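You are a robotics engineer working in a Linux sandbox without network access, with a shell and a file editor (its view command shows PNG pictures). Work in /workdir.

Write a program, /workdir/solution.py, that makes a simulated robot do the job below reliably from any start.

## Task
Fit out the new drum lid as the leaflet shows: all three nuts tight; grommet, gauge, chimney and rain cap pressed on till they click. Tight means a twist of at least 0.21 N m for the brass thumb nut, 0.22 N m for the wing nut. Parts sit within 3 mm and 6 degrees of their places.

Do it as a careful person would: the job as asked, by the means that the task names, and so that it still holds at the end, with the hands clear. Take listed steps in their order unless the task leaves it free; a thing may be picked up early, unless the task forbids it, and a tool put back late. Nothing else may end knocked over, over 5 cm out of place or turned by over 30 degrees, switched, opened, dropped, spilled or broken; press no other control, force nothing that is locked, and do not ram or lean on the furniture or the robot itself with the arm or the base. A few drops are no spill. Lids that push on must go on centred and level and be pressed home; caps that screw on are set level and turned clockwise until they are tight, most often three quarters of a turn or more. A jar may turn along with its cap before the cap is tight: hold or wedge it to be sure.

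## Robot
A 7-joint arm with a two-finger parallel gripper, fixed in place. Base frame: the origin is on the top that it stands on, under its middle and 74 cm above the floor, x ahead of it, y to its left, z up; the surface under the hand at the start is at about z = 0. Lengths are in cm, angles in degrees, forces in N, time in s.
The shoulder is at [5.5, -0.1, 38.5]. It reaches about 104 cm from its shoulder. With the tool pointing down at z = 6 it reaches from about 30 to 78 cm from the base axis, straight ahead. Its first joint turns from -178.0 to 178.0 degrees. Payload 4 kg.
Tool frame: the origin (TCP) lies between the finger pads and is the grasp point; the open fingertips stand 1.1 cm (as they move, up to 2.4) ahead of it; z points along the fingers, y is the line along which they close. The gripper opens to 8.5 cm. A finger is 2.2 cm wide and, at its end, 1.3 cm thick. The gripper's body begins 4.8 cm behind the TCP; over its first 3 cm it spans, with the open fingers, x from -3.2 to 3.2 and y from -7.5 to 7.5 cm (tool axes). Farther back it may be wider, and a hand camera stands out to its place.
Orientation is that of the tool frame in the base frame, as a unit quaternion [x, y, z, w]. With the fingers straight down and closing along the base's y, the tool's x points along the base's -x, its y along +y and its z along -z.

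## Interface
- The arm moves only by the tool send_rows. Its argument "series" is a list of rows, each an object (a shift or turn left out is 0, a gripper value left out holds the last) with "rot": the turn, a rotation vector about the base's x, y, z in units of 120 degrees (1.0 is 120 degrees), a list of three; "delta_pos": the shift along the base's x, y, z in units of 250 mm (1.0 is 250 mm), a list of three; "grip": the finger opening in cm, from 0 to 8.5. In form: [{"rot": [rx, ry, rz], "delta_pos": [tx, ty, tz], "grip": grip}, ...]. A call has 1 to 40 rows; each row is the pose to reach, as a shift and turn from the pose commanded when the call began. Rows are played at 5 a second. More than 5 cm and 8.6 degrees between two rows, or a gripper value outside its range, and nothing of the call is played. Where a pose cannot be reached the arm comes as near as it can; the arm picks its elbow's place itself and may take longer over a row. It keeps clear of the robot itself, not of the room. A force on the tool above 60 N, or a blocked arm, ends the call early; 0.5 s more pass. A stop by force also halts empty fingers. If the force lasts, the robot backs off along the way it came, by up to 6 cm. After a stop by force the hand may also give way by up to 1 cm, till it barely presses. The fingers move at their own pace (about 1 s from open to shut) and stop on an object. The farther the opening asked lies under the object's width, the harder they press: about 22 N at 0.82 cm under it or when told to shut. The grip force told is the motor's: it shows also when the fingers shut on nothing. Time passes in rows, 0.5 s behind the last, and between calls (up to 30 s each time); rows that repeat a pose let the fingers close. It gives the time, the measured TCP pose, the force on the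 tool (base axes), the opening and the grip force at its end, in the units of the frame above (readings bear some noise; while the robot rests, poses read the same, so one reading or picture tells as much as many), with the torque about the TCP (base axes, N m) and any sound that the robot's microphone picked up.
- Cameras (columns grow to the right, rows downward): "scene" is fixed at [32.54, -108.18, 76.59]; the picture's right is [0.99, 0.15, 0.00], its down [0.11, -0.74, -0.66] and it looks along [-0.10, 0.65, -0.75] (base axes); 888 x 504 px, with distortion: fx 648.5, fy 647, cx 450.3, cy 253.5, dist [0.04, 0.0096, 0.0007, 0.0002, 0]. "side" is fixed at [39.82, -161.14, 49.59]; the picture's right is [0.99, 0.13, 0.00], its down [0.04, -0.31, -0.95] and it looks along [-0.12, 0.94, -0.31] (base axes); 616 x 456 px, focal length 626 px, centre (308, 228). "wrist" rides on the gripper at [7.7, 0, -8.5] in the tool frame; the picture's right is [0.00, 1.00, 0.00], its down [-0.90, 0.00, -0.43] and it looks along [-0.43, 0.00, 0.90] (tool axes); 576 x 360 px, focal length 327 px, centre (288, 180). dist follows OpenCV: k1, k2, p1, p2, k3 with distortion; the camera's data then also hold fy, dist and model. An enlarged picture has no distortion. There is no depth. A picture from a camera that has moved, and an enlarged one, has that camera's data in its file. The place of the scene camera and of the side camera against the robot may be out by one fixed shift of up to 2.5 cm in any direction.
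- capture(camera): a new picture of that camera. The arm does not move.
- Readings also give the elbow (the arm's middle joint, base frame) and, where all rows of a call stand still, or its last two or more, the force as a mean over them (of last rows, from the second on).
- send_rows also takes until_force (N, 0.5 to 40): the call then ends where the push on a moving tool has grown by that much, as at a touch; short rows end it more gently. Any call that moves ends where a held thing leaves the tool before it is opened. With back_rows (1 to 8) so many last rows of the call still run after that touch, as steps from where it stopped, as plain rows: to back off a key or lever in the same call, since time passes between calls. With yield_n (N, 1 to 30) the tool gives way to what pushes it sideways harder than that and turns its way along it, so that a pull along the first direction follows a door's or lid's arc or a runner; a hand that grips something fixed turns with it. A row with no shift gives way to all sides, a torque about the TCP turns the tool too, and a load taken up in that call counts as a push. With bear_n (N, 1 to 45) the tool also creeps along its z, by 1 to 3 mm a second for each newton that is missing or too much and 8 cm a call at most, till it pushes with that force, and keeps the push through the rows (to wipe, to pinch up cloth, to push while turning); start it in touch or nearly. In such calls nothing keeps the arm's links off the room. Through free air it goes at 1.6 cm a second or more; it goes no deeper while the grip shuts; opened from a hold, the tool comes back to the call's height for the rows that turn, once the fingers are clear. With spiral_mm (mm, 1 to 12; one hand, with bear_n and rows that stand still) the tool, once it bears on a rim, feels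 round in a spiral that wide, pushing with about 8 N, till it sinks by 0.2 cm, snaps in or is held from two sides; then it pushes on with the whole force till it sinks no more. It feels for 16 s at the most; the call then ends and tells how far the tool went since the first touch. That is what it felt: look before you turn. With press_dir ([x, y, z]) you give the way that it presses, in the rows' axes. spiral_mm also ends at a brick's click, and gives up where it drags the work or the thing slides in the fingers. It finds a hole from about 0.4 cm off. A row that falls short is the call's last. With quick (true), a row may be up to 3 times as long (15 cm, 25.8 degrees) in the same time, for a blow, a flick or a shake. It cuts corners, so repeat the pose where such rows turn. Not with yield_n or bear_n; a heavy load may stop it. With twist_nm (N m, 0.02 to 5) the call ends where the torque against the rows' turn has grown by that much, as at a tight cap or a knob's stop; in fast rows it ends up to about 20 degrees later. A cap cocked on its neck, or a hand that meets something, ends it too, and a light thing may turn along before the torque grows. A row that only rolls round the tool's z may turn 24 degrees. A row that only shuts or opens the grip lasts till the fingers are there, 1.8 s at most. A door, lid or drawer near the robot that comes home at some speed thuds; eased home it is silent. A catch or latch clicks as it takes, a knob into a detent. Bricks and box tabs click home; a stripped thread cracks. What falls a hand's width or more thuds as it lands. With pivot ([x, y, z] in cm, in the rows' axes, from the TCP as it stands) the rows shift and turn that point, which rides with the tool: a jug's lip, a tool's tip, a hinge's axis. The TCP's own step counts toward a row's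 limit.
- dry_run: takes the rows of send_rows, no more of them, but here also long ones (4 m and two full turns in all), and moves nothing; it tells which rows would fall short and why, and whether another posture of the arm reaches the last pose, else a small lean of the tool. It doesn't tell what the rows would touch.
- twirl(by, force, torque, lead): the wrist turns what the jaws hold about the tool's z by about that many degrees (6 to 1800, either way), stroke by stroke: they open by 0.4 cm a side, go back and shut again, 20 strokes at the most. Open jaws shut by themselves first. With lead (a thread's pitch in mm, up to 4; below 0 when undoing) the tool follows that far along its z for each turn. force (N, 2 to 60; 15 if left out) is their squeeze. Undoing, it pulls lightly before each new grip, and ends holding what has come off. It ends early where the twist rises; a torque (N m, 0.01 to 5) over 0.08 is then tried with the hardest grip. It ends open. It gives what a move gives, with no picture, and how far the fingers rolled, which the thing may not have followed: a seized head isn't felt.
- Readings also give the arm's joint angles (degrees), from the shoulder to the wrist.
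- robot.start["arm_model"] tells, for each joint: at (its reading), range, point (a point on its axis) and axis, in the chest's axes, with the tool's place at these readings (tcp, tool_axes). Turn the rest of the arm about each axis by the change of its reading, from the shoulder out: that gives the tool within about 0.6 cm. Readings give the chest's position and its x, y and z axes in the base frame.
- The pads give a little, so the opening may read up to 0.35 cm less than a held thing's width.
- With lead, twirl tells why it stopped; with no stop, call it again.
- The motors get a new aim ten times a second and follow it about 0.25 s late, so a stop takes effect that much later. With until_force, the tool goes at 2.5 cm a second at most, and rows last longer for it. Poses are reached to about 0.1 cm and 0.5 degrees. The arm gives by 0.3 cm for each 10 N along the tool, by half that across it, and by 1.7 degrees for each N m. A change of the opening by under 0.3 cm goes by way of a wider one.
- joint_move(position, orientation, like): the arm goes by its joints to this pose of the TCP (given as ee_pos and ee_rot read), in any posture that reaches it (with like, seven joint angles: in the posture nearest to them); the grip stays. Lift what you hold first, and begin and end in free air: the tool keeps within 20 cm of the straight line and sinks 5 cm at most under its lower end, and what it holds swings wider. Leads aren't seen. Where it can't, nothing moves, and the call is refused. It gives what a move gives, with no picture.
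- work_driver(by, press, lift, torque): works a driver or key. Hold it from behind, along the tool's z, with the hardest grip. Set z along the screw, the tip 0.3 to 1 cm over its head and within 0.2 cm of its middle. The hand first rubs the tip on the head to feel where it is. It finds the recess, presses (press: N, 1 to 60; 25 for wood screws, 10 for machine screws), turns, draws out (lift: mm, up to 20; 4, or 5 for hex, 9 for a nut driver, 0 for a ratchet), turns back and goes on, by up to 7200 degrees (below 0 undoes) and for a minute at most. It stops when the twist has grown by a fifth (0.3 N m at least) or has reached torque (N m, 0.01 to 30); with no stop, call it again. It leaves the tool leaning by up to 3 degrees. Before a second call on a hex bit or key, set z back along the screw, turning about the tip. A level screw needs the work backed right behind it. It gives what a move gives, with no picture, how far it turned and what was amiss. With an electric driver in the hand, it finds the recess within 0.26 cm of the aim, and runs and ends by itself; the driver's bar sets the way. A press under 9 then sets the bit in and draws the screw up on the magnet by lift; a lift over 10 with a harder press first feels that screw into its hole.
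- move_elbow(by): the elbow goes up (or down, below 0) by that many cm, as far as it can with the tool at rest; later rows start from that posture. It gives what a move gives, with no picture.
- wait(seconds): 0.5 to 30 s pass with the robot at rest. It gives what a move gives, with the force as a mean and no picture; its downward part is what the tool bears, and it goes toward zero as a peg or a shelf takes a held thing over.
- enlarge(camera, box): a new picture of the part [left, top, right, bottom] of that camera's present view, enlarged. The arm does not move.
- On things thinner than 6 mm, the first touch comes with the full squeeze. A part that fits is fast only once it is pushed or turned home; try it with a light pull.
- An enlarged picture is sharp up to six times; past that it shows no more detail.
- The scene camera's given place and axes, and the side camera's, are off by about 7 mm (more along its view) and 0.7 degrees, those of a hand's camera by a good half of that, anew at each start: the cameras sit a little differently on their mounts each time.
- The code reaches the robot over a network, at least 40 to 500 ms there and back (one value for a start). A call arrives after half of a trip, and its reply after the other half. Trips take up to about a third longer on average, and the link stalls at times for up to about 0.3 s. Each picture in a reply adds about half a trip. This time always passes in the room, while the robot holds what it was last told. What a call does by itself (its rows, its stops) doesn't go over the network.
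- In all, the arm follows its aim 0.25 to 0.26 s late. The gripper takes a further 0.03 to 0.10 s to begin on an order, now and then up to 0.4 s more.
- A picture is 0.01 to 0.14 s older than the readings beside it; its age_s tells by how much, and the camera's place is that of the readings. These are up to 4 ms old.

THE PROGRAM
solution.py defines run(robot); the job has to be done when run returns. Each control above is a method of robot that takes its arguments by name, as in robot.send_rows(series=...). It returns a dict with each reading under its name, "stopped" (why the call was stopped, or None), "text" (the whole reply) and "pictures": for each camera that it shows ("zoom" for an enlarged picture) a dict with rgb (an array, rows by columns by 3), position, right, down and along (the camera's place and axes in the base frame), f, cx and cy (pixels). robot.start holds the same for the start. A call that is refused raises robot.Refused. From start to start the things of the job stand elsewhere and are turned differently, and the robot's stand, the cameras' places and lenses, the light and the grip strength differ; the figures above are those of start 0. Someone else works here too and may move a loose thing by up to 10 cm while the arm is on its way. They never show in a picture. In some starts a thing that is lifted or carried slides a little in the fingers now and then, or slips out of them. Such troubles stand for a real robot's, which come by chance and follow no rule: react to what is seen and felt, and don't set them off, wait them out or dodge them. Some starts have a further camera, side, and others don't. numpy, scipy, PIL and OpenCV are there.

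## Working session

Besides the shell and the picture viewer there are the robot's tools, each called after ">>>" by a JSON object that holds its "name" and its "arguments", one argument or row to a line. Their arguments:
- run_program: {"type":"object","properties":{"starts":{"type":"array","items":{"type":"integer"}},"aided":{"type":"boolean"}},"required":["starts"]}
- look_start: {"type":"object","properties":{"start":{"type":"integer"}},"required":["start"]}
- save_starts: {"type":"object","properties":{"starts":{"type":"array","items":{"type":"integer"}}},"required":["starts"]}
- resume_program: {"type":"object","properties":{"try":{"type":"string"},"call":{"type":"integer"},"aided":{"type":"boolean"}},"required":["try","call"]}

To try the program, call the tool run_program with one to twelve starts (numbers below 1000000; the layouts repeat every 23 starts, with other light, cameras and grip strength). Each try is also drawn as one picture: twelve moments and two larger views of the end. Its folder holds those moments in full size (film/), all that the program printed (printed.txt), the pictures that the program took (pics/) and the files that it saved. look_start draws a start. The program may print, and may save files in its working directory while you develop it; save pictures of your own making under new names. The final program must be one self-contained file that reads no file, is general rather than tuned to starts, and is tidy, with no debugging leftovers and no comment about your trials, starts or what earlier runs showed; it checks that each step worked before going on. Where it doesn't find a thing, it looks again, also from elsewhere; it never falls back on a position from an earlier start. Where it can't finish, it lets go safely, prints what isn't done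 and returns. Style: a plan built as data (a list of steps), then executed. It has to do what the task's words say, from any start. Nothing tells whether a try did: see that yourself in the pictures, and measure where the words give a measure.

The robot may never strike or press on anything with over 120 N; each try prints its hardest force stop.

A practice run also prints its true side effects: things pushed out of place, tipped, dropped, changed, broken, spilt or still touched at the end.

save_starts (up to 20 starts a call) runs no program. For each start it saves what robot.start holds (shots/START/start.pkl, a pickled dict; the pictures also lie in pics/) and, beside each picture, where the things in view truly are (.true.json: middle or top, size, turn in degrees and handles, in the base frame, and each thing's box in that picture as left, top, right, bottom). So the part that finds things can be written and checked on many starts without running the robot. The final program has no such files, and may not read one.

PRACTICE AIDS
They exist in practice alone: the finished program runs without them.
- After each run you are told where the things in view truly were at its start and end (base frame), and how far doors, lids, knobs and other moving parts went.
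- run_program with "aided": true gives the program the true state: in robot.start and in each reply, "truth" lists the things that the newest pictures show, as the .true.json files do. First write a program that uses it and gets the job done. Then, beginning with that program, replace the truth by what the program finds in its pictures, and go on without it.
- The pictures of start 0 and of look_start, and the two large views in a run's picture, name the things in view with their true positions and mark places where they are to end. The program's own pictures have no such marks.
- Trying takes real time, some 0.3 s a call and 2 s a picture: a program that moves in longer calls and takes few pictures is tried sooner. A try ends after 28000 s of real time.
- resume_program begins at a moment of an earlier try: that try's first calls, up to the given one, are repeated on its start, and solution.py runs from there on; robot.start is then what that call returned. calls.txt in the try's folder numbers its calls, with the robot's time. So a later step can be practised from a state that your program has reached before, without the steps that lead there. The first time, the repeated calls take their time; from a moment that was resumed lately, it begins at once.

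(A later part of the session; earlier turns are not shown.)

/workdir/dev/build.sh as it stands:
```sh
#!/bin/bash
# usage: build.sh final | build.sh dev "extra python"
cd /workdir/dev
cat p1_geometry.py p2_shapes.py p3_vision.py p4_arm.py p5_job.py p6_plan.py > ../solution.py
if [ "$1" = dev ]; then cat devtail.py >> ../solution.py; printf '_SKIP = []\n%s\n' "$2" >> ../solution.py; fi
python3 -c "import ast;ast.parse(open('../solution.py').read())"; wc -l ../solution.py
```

```bash
cd /workdir/dev; cat p6_plan.py; cat devtail.py
```

```text
# ------------------------------------------------------------------ the work

@dataclass(frozen=True)
class Step:
    """One step of the leaflet. Heights are those of the part's foot in the lid's frame."""
    name: str
    shape: Shape
    spot: tuple
    mouth: float             # where the part first meets its stud or hole
    seat: float              # where it ends
    fastening: str = ""      # "screw", "press" (while held), "push" (after letting go) or none
    period: int = 0          # if given, the part is lined up with the lid to a multiple of this angle
    stacked: bool = False    # it goes onto the pressed-in part of the step before

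    @property
    def entered(self):
        """A part that is less than this far above its seat has found the way in."""
        return 0.75 * (self.mouth - self.seat)


PLAN = [
    Step("first spacer", SPACER, LONG_STUDS[0], 9.9, 4.5),
    Step("second spacer", SPACER, LONG_STUDS[1], 9.9, 4.5),
    Step("handle bar", BAR, (0.0, 0.0), 9.9, 6.9, period=180),
    Step("first thumb nut", THUMB_NUT, LONG_STUDS[0], 9.9, 8.5, "screw"),
    Step("second thumb nut", THUMB_NUT, LONG_STUDS[1], 9.9, 8.5, "screw"),
    Step("damper disc", DISC, SHORT_STUD, 6.9, 4.5, period=360),
    Step("washer", WASHER, SHORT_STUD, 6.9, 4.8),
    Step("wing nut", WING_NUT, SHORT_STUD, 6.9, 5.2, "screw"),
    Step("grommet", GROMMET, GAUGE_HOLE, 4.5, 3.7, "press"),
    Step("gauge", GAUGE, GAUGE_HOLE, 5.7, 1.5, "press", stacked=True),
    Step("chimney", CHIMNEY, COLLAR, 5.93, 4.5, "press"),
    Step("rain cap", RAIN_CAP, COLLAR, 11.5, 10.3, "push", stacked=True),
]
TIGHT = 0.3
# How far above its seat the fingertips take a nut to turn it.
TURNING_HEIGHT = {THUMB_NUT: 0.45, WING_NUT: 0.78}
# Sideways offsets at which the way in is felt for, one after the other.
PROBES = [(0, 0), (0, 0), *around(0.13, [0, 180, 90, 270]), *around(0.25, range(30, 390, 60))]


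class Fitter:
    """Carries out the steps of the plan."""

    def __init__(self, robot):
        self.arm = Arm(robot)
        self.bench = Bench(self.arm)
        self.held, self.picks = None, []

    def goal(self, step):
        return self.bench.lid.pose @ Pose([*step.spot, step.seat])

    def height_left(self, part, step):
        """How far the part is above its seat; infinite unless it sits squarely over it."""
        offset = self.goal(step).inverse() @ part.pose
        if part.shape.reversible and offset.tilt > 90:
            offset = offset.flipped(part.shape.high[2])
        square = offset.tilt < 5 and (not step.period or abs(wrap(offset.yaw, step.period)) < 3)
        return abs(offset.place[2]) if square and length(offset.place[:2]) < 0.5 else np.inf

    def carry_out(self, step):
        """Look at the part and do what it needs next, till it is seen on its seat and is fast.

        Gives False if the part under it came loose instead, so that the step before has to be done again.
        """
        arm, bench, fast = self.arm, self.bench, False
        part = min((part for part in bench.loose if part.shape is step.shape),
                   key=lambda part: length(part.middle - bench.lid.middle) if part.pose else np.inf)
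        arm.sounds, self.picks = [], []
        for _ in range(12):
            try:
                views = bench.locate(part, [self.goal(step), self.goal(step).raised(step.entered)])
                left = self.height_left(part, step)
                if step.stacked and "pop" in arm.sounds:
                    if "snap" in arm.sounds:
                        raise Impasse(f"the part under the {step.name} came loose")
                    if length((part.middle - self.goal(step).place)[:2]) > part.shape.size:
                        bench.unfit()
                        return False
                    self.lay_over(part, views)
                elif left < 0.3 and (fast or not step.fastening):
                    bench.fit(part, [*step.spot, step.seat])
                    return True
                elif left < step.entered and step.fastening == "screw":
                    fast = self.tighten(part, step)
                elif left < step.entered and step.fastening == "push":
                    fast = self.push(part)
                else:
                    fast = self.transfer(part, step, views)
            except Trouble as trouble:
                print(f"{step.name}: {trouble}; trying again")
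                self.back_off()
        raise Impasse(f"too many attempts at the {step.name} failed")

    def transfer(self, part, step, views):
        """Take the part to its place, or lay it down for a better grasp. Tells whether it clicked home."""
        planner = Planner(self.bench, part, self.picks)
        turns = [(6.0 if angle and part.shape is GAUGE else 0.0, angle) for angle in range(0, 360, step.period or 15)]
        slack = 0.0 if step.fastening == "press" else max(0.3, (step.mouth - step.seat) / 2)
        choice = planner.direct(self.goal(step), turns, slack, 12 + 6 * len(self.picks))
        if not choice and planner.layover():
            self.lay_over(part, views)
            return False
        choice = choice or planner.direct(self.goal(step), turns, slack, np.inf)
        if not choice:
            raise Impasse("a part lies where the hand cannot take it")
        grasp, target = choice
        self.pick(part, grasp, views, planner)
        self.insert(step, self.goal(step).inverse() @ target, planner.emptied)
        fast = step.fastening == "press" and self.press()
        self.let_go()
        if step.fastening == "push":
            part.pose = target.raised(0.2)
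        return fast or self.arm.clicked

    def lay_over(self, part, views):
        """Put the part down on a free spot of the board, as upright as can be."""
        planner = Planner(self.bench, part, self.picks)
        choice = planner.layover()
        if not choice:
            raise Impasse("a part lies where the hand cannot take it")
        grasp, target = choice
        self.pick(part, grasp, views, planner)
        self.set_down(target @ grasp.hand)

    def pick(self, part, grasp, views, planner):
        """Check once more from just above that the part is there, take it and draw it clear."""
        arm, part.pose = self.arm, grasp.pose
        tool = part.pose @ grasp.hand
        self.picks.append(tool)
        arm.travel(tool.raised(planner.relief.headroom(tool, grasp.opening)), planner.relief, grasp.opening)
        near, others = arm.picture(part.middle, 0.6 * part.shape.size + 1.0), self.bench.bodies(but=part)
        if refine([near], part, [0.1, 0.1, 0.1, 0, 0, 0], others)[0] < 0.25:
            raise Trouble("the part is no longer where it was")
        leeway = [0.2, 0.2, 0.2, 0, 0, 2 if part.shape.period else 0]
        part.pose = refine([*views, near], part, leeway, others, part.pose.axes, (0.2, 0.12, 0.08, 0.06))[1].pose
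        tool = part.pose @ grasp.hand
        arm.move(Pose(at_height(tool.place, arm.aim.place[2]), tool.axes))
        if arm.feel(tool.raised(0.5), 0.5, 5.0) or arm.feel(tool, 0.12, 2.5):
            if arm.pose.place[2] > tool.place[2] + 0.45:
                raise Trouble("the fingers met something on the way down")
            arm.move(arm.aim.raised(0.03 + fingertip(grasp.grip.width) - fingertip(grasp.opening)))
        self.picks[-1] = arm.pose
        arm.grip(0.0)
        if abs(arm.opening - grasp.grip.width) > (0.6 * grasp.grip.width if grasp.pinch else 0.45):
            arm.grip(grasp.opening)
            raise Trouble("the fingers missed the part")
        held = grasp.hand.inverse().shifted(tool.local(self.picks[-1].place) * [-1, 0, -1])
        self.held = part, held
        arm.hold(held(part.shape.specks))
        if arm.feel(arm.aim.raised(planner.emptied.headroom(arm.aim, grasp.opening, arm.load)), 0.5, 8.0):
            self.let_go()
            raise Trouble("the part is stuck")

    def check_hold(self, view):
        """Measure how the part sits between the pads: as expected, unless another pose fits clearly better."""
        part, held = self.held
        tool, others = self.arm.pose, [self.bench.lid]
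        expected = part.at(tool @ held)
        quality, body = refine([view], expected, [0.05, 0.03, 0.05, 0.3, 0.7, 0.3], others, tool.axes,
                               (0.15, 0.1, 0.06))
        shifted = [expected.pose.turned(tool.axes[:, 1] * angle, tool(UP * 1.5)).shifted(-UP * drop)
                   for angle in (0, -8, 8, -18, 18) for drop in (0.0, 0.35, 0.7, 1.1)]
        rival, other = ranked([refine([view], part.at(pose), [0.3, 0.05, 0.3, 0.5, 6, 0.5], others, tool.axes)
                               for pose in shifted])[0]
        if rival > 1.25 * quality:
            body = other
        self.held = part, tool.inverse() @ body.pose
        return body

    def insert(self, step, target, relief):
        """Line the part up over its place, feel for the way in and lower it."""
        arm, bench, rise = self.arm, self.bench, step.mouth - step.seat
        for probe in PROBES:
            part, held = self.held
            hover = (self.goal(step) @ target).raised(rise + 2.5) @ held.inverse()
            if length(arm.aim.place - hover.place) > 4.0:
                arm.travel(hover, relief)
            else:
                arm.move(hover, 1.0)
            near = arm.picture((arm.pose @ held)(UP * (part.shape.high[2] - 2.5) / 2), 0.5 * part.shape.size + 2.0)
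            if not bench.follow_lid([arm.picture(), near], [self.check_hold(near)]):
                if not bench.find_lid():
                    raise Trouble("the lid is no longer where it was")
                relief = bench.relief(but=part)
                continue
            seated = (self.goal(step) @ target @ self.held[1].inverse()).shifted(at_height(probe, 0))
            arm.settle(seated.raised(rise + 0.35))
            if step.fastening == "push":
                # The chimney gives at a slight push from the side, so the cap is only started on it.
                arm.feel(seated.raised(rise - 0.15), 0.1, 1.2)
                return
            if self.sink(seated, rise) < step.entered:
                return
        raise Trouble("the part would not go on")

    def sink(self, seated, rise):
        """Lower the hand, giving way to sideways forces, till it gets no farther. Gives the height left."""
        arm, seat, level = self.arm, seated.place[2], np.inf
        for depth, pace in ((rise - 0.8, 0.1), (0.5, 0.3), (-0.3, 0.1)):
            while arm.aim.place[2] > seat + depth + 0.1 and not arm.clicked:
                if not arm.feel(Pose(at_height(seated.place, seat + depth), seated.axes), pace, 4.0) or arm.clicked:
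                    break
                if arm.pose.place[2] > level - 0.08:
                    return arm.pose.place[2] - seat
                level, pace = arm.pose.place[2], 0.1
                seated = Pose(arm.pose.place + 0.02 * arm.force(), seated.axes)
        return arm.pose.place[2] - seat

    def press(self):
        """Press the held part home, no harder than it takes. Tells whether it clicked or stands a light pull."""
        arm = self.arm
        for force in (8.0, 14.0, 22.0):
            if not arm.clicked:
                arm.feel(arm.aim.raised(-2.0), 0.1, force)
        return arm.clicked or arm.feel(arm.aim.raised(0.6), 0.1, 4.0)

    def push(self, part):
        """Push a part home with the closed fingertips on the middle of its top. Tells whether it clicked."""
        arm, relief, top = self.arm, self.bench.relief(), part.pose(UP * part.shape.high[2])
        postures = [tool_axes(arm.azimuth(top) + yaw, lean) for yaw in range(-90, 91, 30) for lean in range(-16, 17, 4)]
        tool = min((Pose(top - axes[:, 2] * fingertip(0.0), axes) for axes in postures),
                   key=lambda pose: arm.strain(pose) + slant(pose.axes) / 8)
        arm.travel(tool.raised(relief.headroom(tool, 0.0)), relief, 0.0)
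        arm.settle(tool.raised(0.6))
        for force in (1.5, 1.5, 3.0, 6.0):
            if not arm.clicked:
                arm.feel(tool.raised(-0.8), 0.08, force)
        arm.move(arm.aim.raised(2.0), 1.0)
        return arm.clicked

    def let_go(self):
        """Open the fingers just enough and draw them back."""
        (part, held), self.held = self.held, None
        part.pose = self.arm.pose @ held
        self.arm.grip(self.arm.opening + GAPE)
        self.arm.move(self.arm.aim @ Pose(-2.0 * UP), 1.0)

    def set_down(self, tool):
        """Put the held part down with the hand at about this pose."""
        relief = self.bench.relief(but=self.held[0])
        self.arm.travel(tool.raised(relief.headroom(tool, self.arm.opening, self.arm.load)), relief)
        if not self.arm.feel(tool.raised(0.5), 0.4, 4.0):
            self.arm.feel(tool.raised(-1.0), 0.1, 2.5)
        self.let_go()

    def back_off(self):
        """After trouble, put a part that is still held back where it came from, or else straight down."""
        arm = self.arm
        with suppress(Trouble):
            if arm.holding:
                self.set_down(self.picks[-1])
        with suppress(Trouble):
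            if arm.holding:
                arm.feel(Pose(at_height(arm.aim.place, 0), arm.aim.axes), 0.3, 3.0)
        with suppress(Trouble):
            if self.held:
                self.let_go()

    def tighten(self, nut, step):
        """Turn a nut down its stud in half turns. Tells whether it got tight."""
        arm, width, opening = self.arm, GRIPS[nut.shape][0].width, 2 * nut.shape.high[0] + 1.1
        place = at_height(nut.pose.place, self.goal(step).place[2] + TURNING_HEIGHT[nut.shape] + fingertip(width))
        end = arm.azimuth(place) - 100
        sweep = 20 + (nut.pose.yaw - end - 20) % 180 if nut.shape.period else 180
        arm.travel(Pose(place + UP * 3.5, tool_axes(end + sweep)), self.bench.relief(), opening)
        if arm.feel(Pose(place, arm.aim.axes), 0.3, 4.0):
            raise Trouble("the fingers met something on the way down")
        for _ in range(18):
            arm.grip(0.0)
            if abs(arm.opening - width) > 0.6:
                arm.grip(opening)
                raise Trouble("the fingers missed the nut")
            arm.move(arm.aim.raised(-0.1))
            tight = arm.twist(sweep, 20.0, 0.12) and self.draw_up()
            arm.grip(opening)
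            if tight:
                nut.pose = Pose(at_height(place, self.goal(step).place[2]), spin(bearing(arm.pose.axes[:, 0])))
                return True
            past = wrap(bearing(arm.aim.axes[:, 0]) - end - 90) + 90
            sweep = 20 + (past - 20) % 180
            if sweep > past + 90:
                arm.twist(-180.0, 22.0)
            arm.settle(Pose(place, tool_axes(end + sweep)))
        return False

    def draw_up(self):
        """Turn on little by little till the twist reads tight. Tells whether it did."""
        for _ in range(24):
            self.arm.twist(2.0, 2.0)
            if self.arm.torque >= TIGHT:
                return True
        return False


def run(robot):
    fitter, done, setbacks = Fitter(robot), 0, 0
    try:
        fitter.bench.survey([step.shape for step in PLAN])
        while done < len(PLAN):
            if fitter.carry_out(PLAN[done]):
                done += 1
            else:
                done, setbacks = done - 1, setbacks + 1
                print(f"{PLAN[done].name}: came loose; fitting it again")
            if setbacks > 3:
                raise Impasse("a part keeps coming loose")
    except (Trouble, Impasse) as reason:
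        print(f"Stopped: {reason}. Not done: {', '.join(step.name for step in PLAN[done:])}.")
    with suppress(Trouble):
        fitter.arm.move(fitter.arm.aim.raised(6.0))


# ---- development only
import pickle as _pickle, time as _time, traceback as _tb
np.set_printoptions(suppress=True, precision=2, linewidth=200)
_T = None
def _log(*a): print(*a, file=_T, flush=True)
def _keep(b): return (b.pose.place, b.pose.axes)
def _d(b): return f"{b.pose.place} tilt {b.pose.tilt:.1f} yaw {b.pose.yaw:.1f}" if b is not None and b.pose else None
_NAMES = {SPACER:'spacer',BAR:'handle',THUMB_NUT:'thumb',DISC:'disc',WASHER:'washer',WING_NUT:'wing',GROMMET:'grommet',GAUGE:'gauge',CHIMNEY:'chimney',RAIN_CAP:'cap',LID:'new drum lid',BOARD:'board'}
class _Rec:
    def __init__(s, robot): s._r = robot; s.start = robot.start; s.Refused = robot.Refused; s.last = robot.start; s.log = []; s.truth = []; s.n = 0
    def __getattr__(s, name):
        def call(**kw):
            s.n += 1
            r = getattr(s._r, name)(**kw)
            if 'ee_pos' in r:
                s.last = r
                _log('   ', s.n, name[:4], len(kw.get('series', [])), *[f'{k[:5]}={v}' for k, v in kw.items() if k != 'series'], 't', r['t'], r['ee_pos'], 'F', r.get('mean force', r['ft_force']), r['wrist_torque'], 'g', r['grip_width'], r['finger_force'], [round(j) for j in r['joint angles']], r.get('heard', ''), (r['stopped'] or '').replace('stopped in ', '').replace('the force on the tool changed', 'FORCE')[:40], *[k for k in r if 'reach' in k])
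            for cam, pic in r.get('pictures', {}).items():
                s.truth = r.get('truth') or []
                s.log.append(dict(tag=_tag[0], n=s.n, cam=kw.get('camera'), pic={k: v for k, v in pic.items() if k != 'rgb'}, p=s.last['ee_pos'], q=s.last['ee_rot'], grip=s.last['grip_width'], truth=r.get('truth'), t=s.last['t']))
                _log('   ', s.n, 'picture', len(s.log) - 1, cam)
                _pickle.dump(s.log, open('log.pkl', 'wb'))
            return r
        return call
_tag = ['']; _R = [None]; _F = [None]
def _truth(b):
    T = [t for t in _R[0].truth if _NAMES.get(b.shape, '?') in t['name']]
    if not T or not b.pose: return ''
    t = min(T, key=lambda t: length(np.array(t['centre']) - b.middle))
    return f"| true-est {np.array(t['centre']) - b.middle} tilt {t.get('tilt')} yaw {t.get('yaw')}"
def _wrap(owner, name, after):
    f = getattr(owner, name) if owner else globals()[name]
    def g(*a, **k):
        t0 = _time.process_time(); r = f(*a, **k); m = after(r, *a, **k)
        if m: _log(name, m, f'[{_time.process_time() - t0:.1f}s]')
        return r
    setattr(owner, name, g) if owner else globals().__setitem__(name, g)
_depth = [0]
_pd = pin_down
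def pin_down(*a, **k):
    _depth[0] += 1; t0 = _time.process_time(); r = _pd(*a, **k); _depth[0] -= 1
    _log('pin_down', _NAMES[r[0][1].shape], *[f'{q:.2f} {b.middle.round(1)} t{b.pose.tilt:.0f};' for q, b in r[:3]], _truth(r[0][1]), f'[{_time.process_time() - t0:.1f}s]'); return r
_wrap(None, 'scan', lambda r, *a, **k: f'{len(a[2])} postures')
_rf = refine
def refine(views, body, leeway, *a, **k):
    r = _rf(views, body, leeway, *a, **k)
    if body.shape is LID or list(leeway[:3]) in ([0.1] * 3, [0.2] * 3, [0.05, 0.03, 0.05]):
        _log('refine', _NAMES[body.shape], leeway[:3], f'q {r[0]:.2f} moved {r[1].pose.place - body.pose.place} {rotvec_of(r[1].pose.axes @ body.pose.axes.T)}', _d(r[1]), _truth(r[1]))
    return r
_wrap(Planner, 'best', lambda r, *a, **k: f'{"pinch" if r[0].pinch else "square"} lean {slant(r[0].hand.axes):.0f} slants {slant((r[0].pose @ r[0].hand).axes):.0f}/{slant((r[1] @ r[0].hand).axes):.0f} w {r[0].grip.width:.2f} hand {r[0].hand.place} cost {r[0].cost:.2f} pick {np.array(a[0].arm.posture(r[0].pose @ r[0].hand))} place {np.array(a[0].arm.posture(r[1] @ r[0].hand))} target {r[1].place} tilt {r[1].tilt:.0f} yaw {r[1].yaw:.0f}' if r else 'none')
_wrap(Bench, 'measure_leaflet', lambda r, s, v: f'{_d(s.leaflet)} margin {s.leaflet_margin}')
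_wrap(Fitter, 'check_hold', lambda r, s, v: f'held {s.held[1].place} {_d(r)} {_truth(r)}')
_wrap(Fitter, 'sink', lambda r, s, b, i: f'left {r:.2f} of {i:.2f}')
_wrap(Bench, 'calibrate', lambda r, s: f'mount {s.arm.camera.mount} cast {s.arm.camera.cast}')
_FITS = []
def _note(r, views, guess, others):
    _FITS.append(dict(pic=len(_R[0].log) - 1, key=_NAMES[guess.shape], guess=_keep(guess), fit=_keep(r[1]), q=r[0], tag=_tag[0])); _pickle.dump(_FITS, open('fits.pkl', 'wb'))
    return f'{_NAMES[r[1].shape]} q {r[0]:.2f} {_d(r[1])} {_truth(r[1])}'
_wrap(None, 'recognise', _note)
_fi = Fitter.__init__
def _init(s, robot): _fi(s, robot); _F[0] = s
Fitter.__init__ = _init
def _stepper(f):
    def g(s, step):
        _tag[0] = step.name; _log('=====', step.name, 't', _R[0].last['t'], 'call', _R[0].n)
        _pickle.dump(dict(n=_R[0].n, mount=s.arm.camera.mount, cast=s.arm.camera.cast, lid=(s.bench.lid.pose.place, s.bench.lid.pose.axes), board=(s.bench.board.pose.place, s.bench.board.pose.axes)), open('state.pkl', 'wb'))
        if any(w in step.name for w in _SKIP): return True
        _drops[0] = _DROPS
        try: return f(s, step)
        except Impasse as e:
            if not _DROPS: raise
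            print('FAILED', step.name, e)
            for grp in (PLAN[:5], PLAN[5:8], PLAN[8:10], PLAN[10:]):
                if step in grp: _SKIP.extend(x.name for x in grp)
            return True
    return g
Fitter.carry_out = _stepper(Fitter.carry_out)
_DROPS = 0; _drops = [0]; _fuse = [None]; _rng = [None]
_fo = Arm.follow
def _follow(s, poses, grip=None, **limit):
    if not s.holding: _fuse[0] = None
    elif _drops[0]:
        if _rng[0] is None: _rng[0] = np.random.default_rng(int(abs(s.robot.start['ee_pos'][0]) * 1000) + _SEED)
        if _fuse[0] is None: _fuse[0] = int(_rng[0].integers(3, 25))
        if _fuse[0] < len(poses):
            k = max(_fuse[0] - 1, 0); _drops[0] -= 1
            rows = [{"delta_pos": ((p.place - s.aim.place) / 25).tolist(), "rot": (rotvec_of(p.axes @ s.aim.axes.T) / 120).tolist(), **({'grip': min(8.5, s.opening + 0.7)} if i >= k else {})} for i, p in enumerate((poses + [poses[-1]] * 2)[:k + 3])]
            s.holding = False; s.act('send_rows', series=rows); s.load = NO_LOAD; _log('DROP at', s.pose.place)
            raise Trouble('dropped on purpose')
        _fuse[0] -= len(poses)
    return _fo(s, poses, grip, **limit)
Arm.follow = _follow; _SEED = 0
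_wrap(Fitter, 'draw_up', lambda r, s: f'{r} torque {s.arm.torque:.2f}')
_print = print
def print(*a, **k):
    _print(*a, **k)
    if 'file' not in k: _print('PRINT', *a, file=_T, flush=True)
_run = run
def run(robot):
    global _T
    _T = open('trace.txt', 'w'); _R[0] = _Rec(robot)
    try: _run(_R[0])
    except Exception: print(_tb.format_exc()[-900:])
    print('end t', _R[0].last['t'], 'calls', _R[0].n, 'cpu', round(_time.process_time()))
```

```bash
cd /workdir/dev; ./build.sh dev "_DROPS=1"; tail -3 ../solution.py
```

```text
1728 ../solution.py
    print('end t', _R[0].last['t'], 'calls', _R[0].n, 'cpu', round(_time.process_time()))
_SKIP = []
_DROPS=1
```

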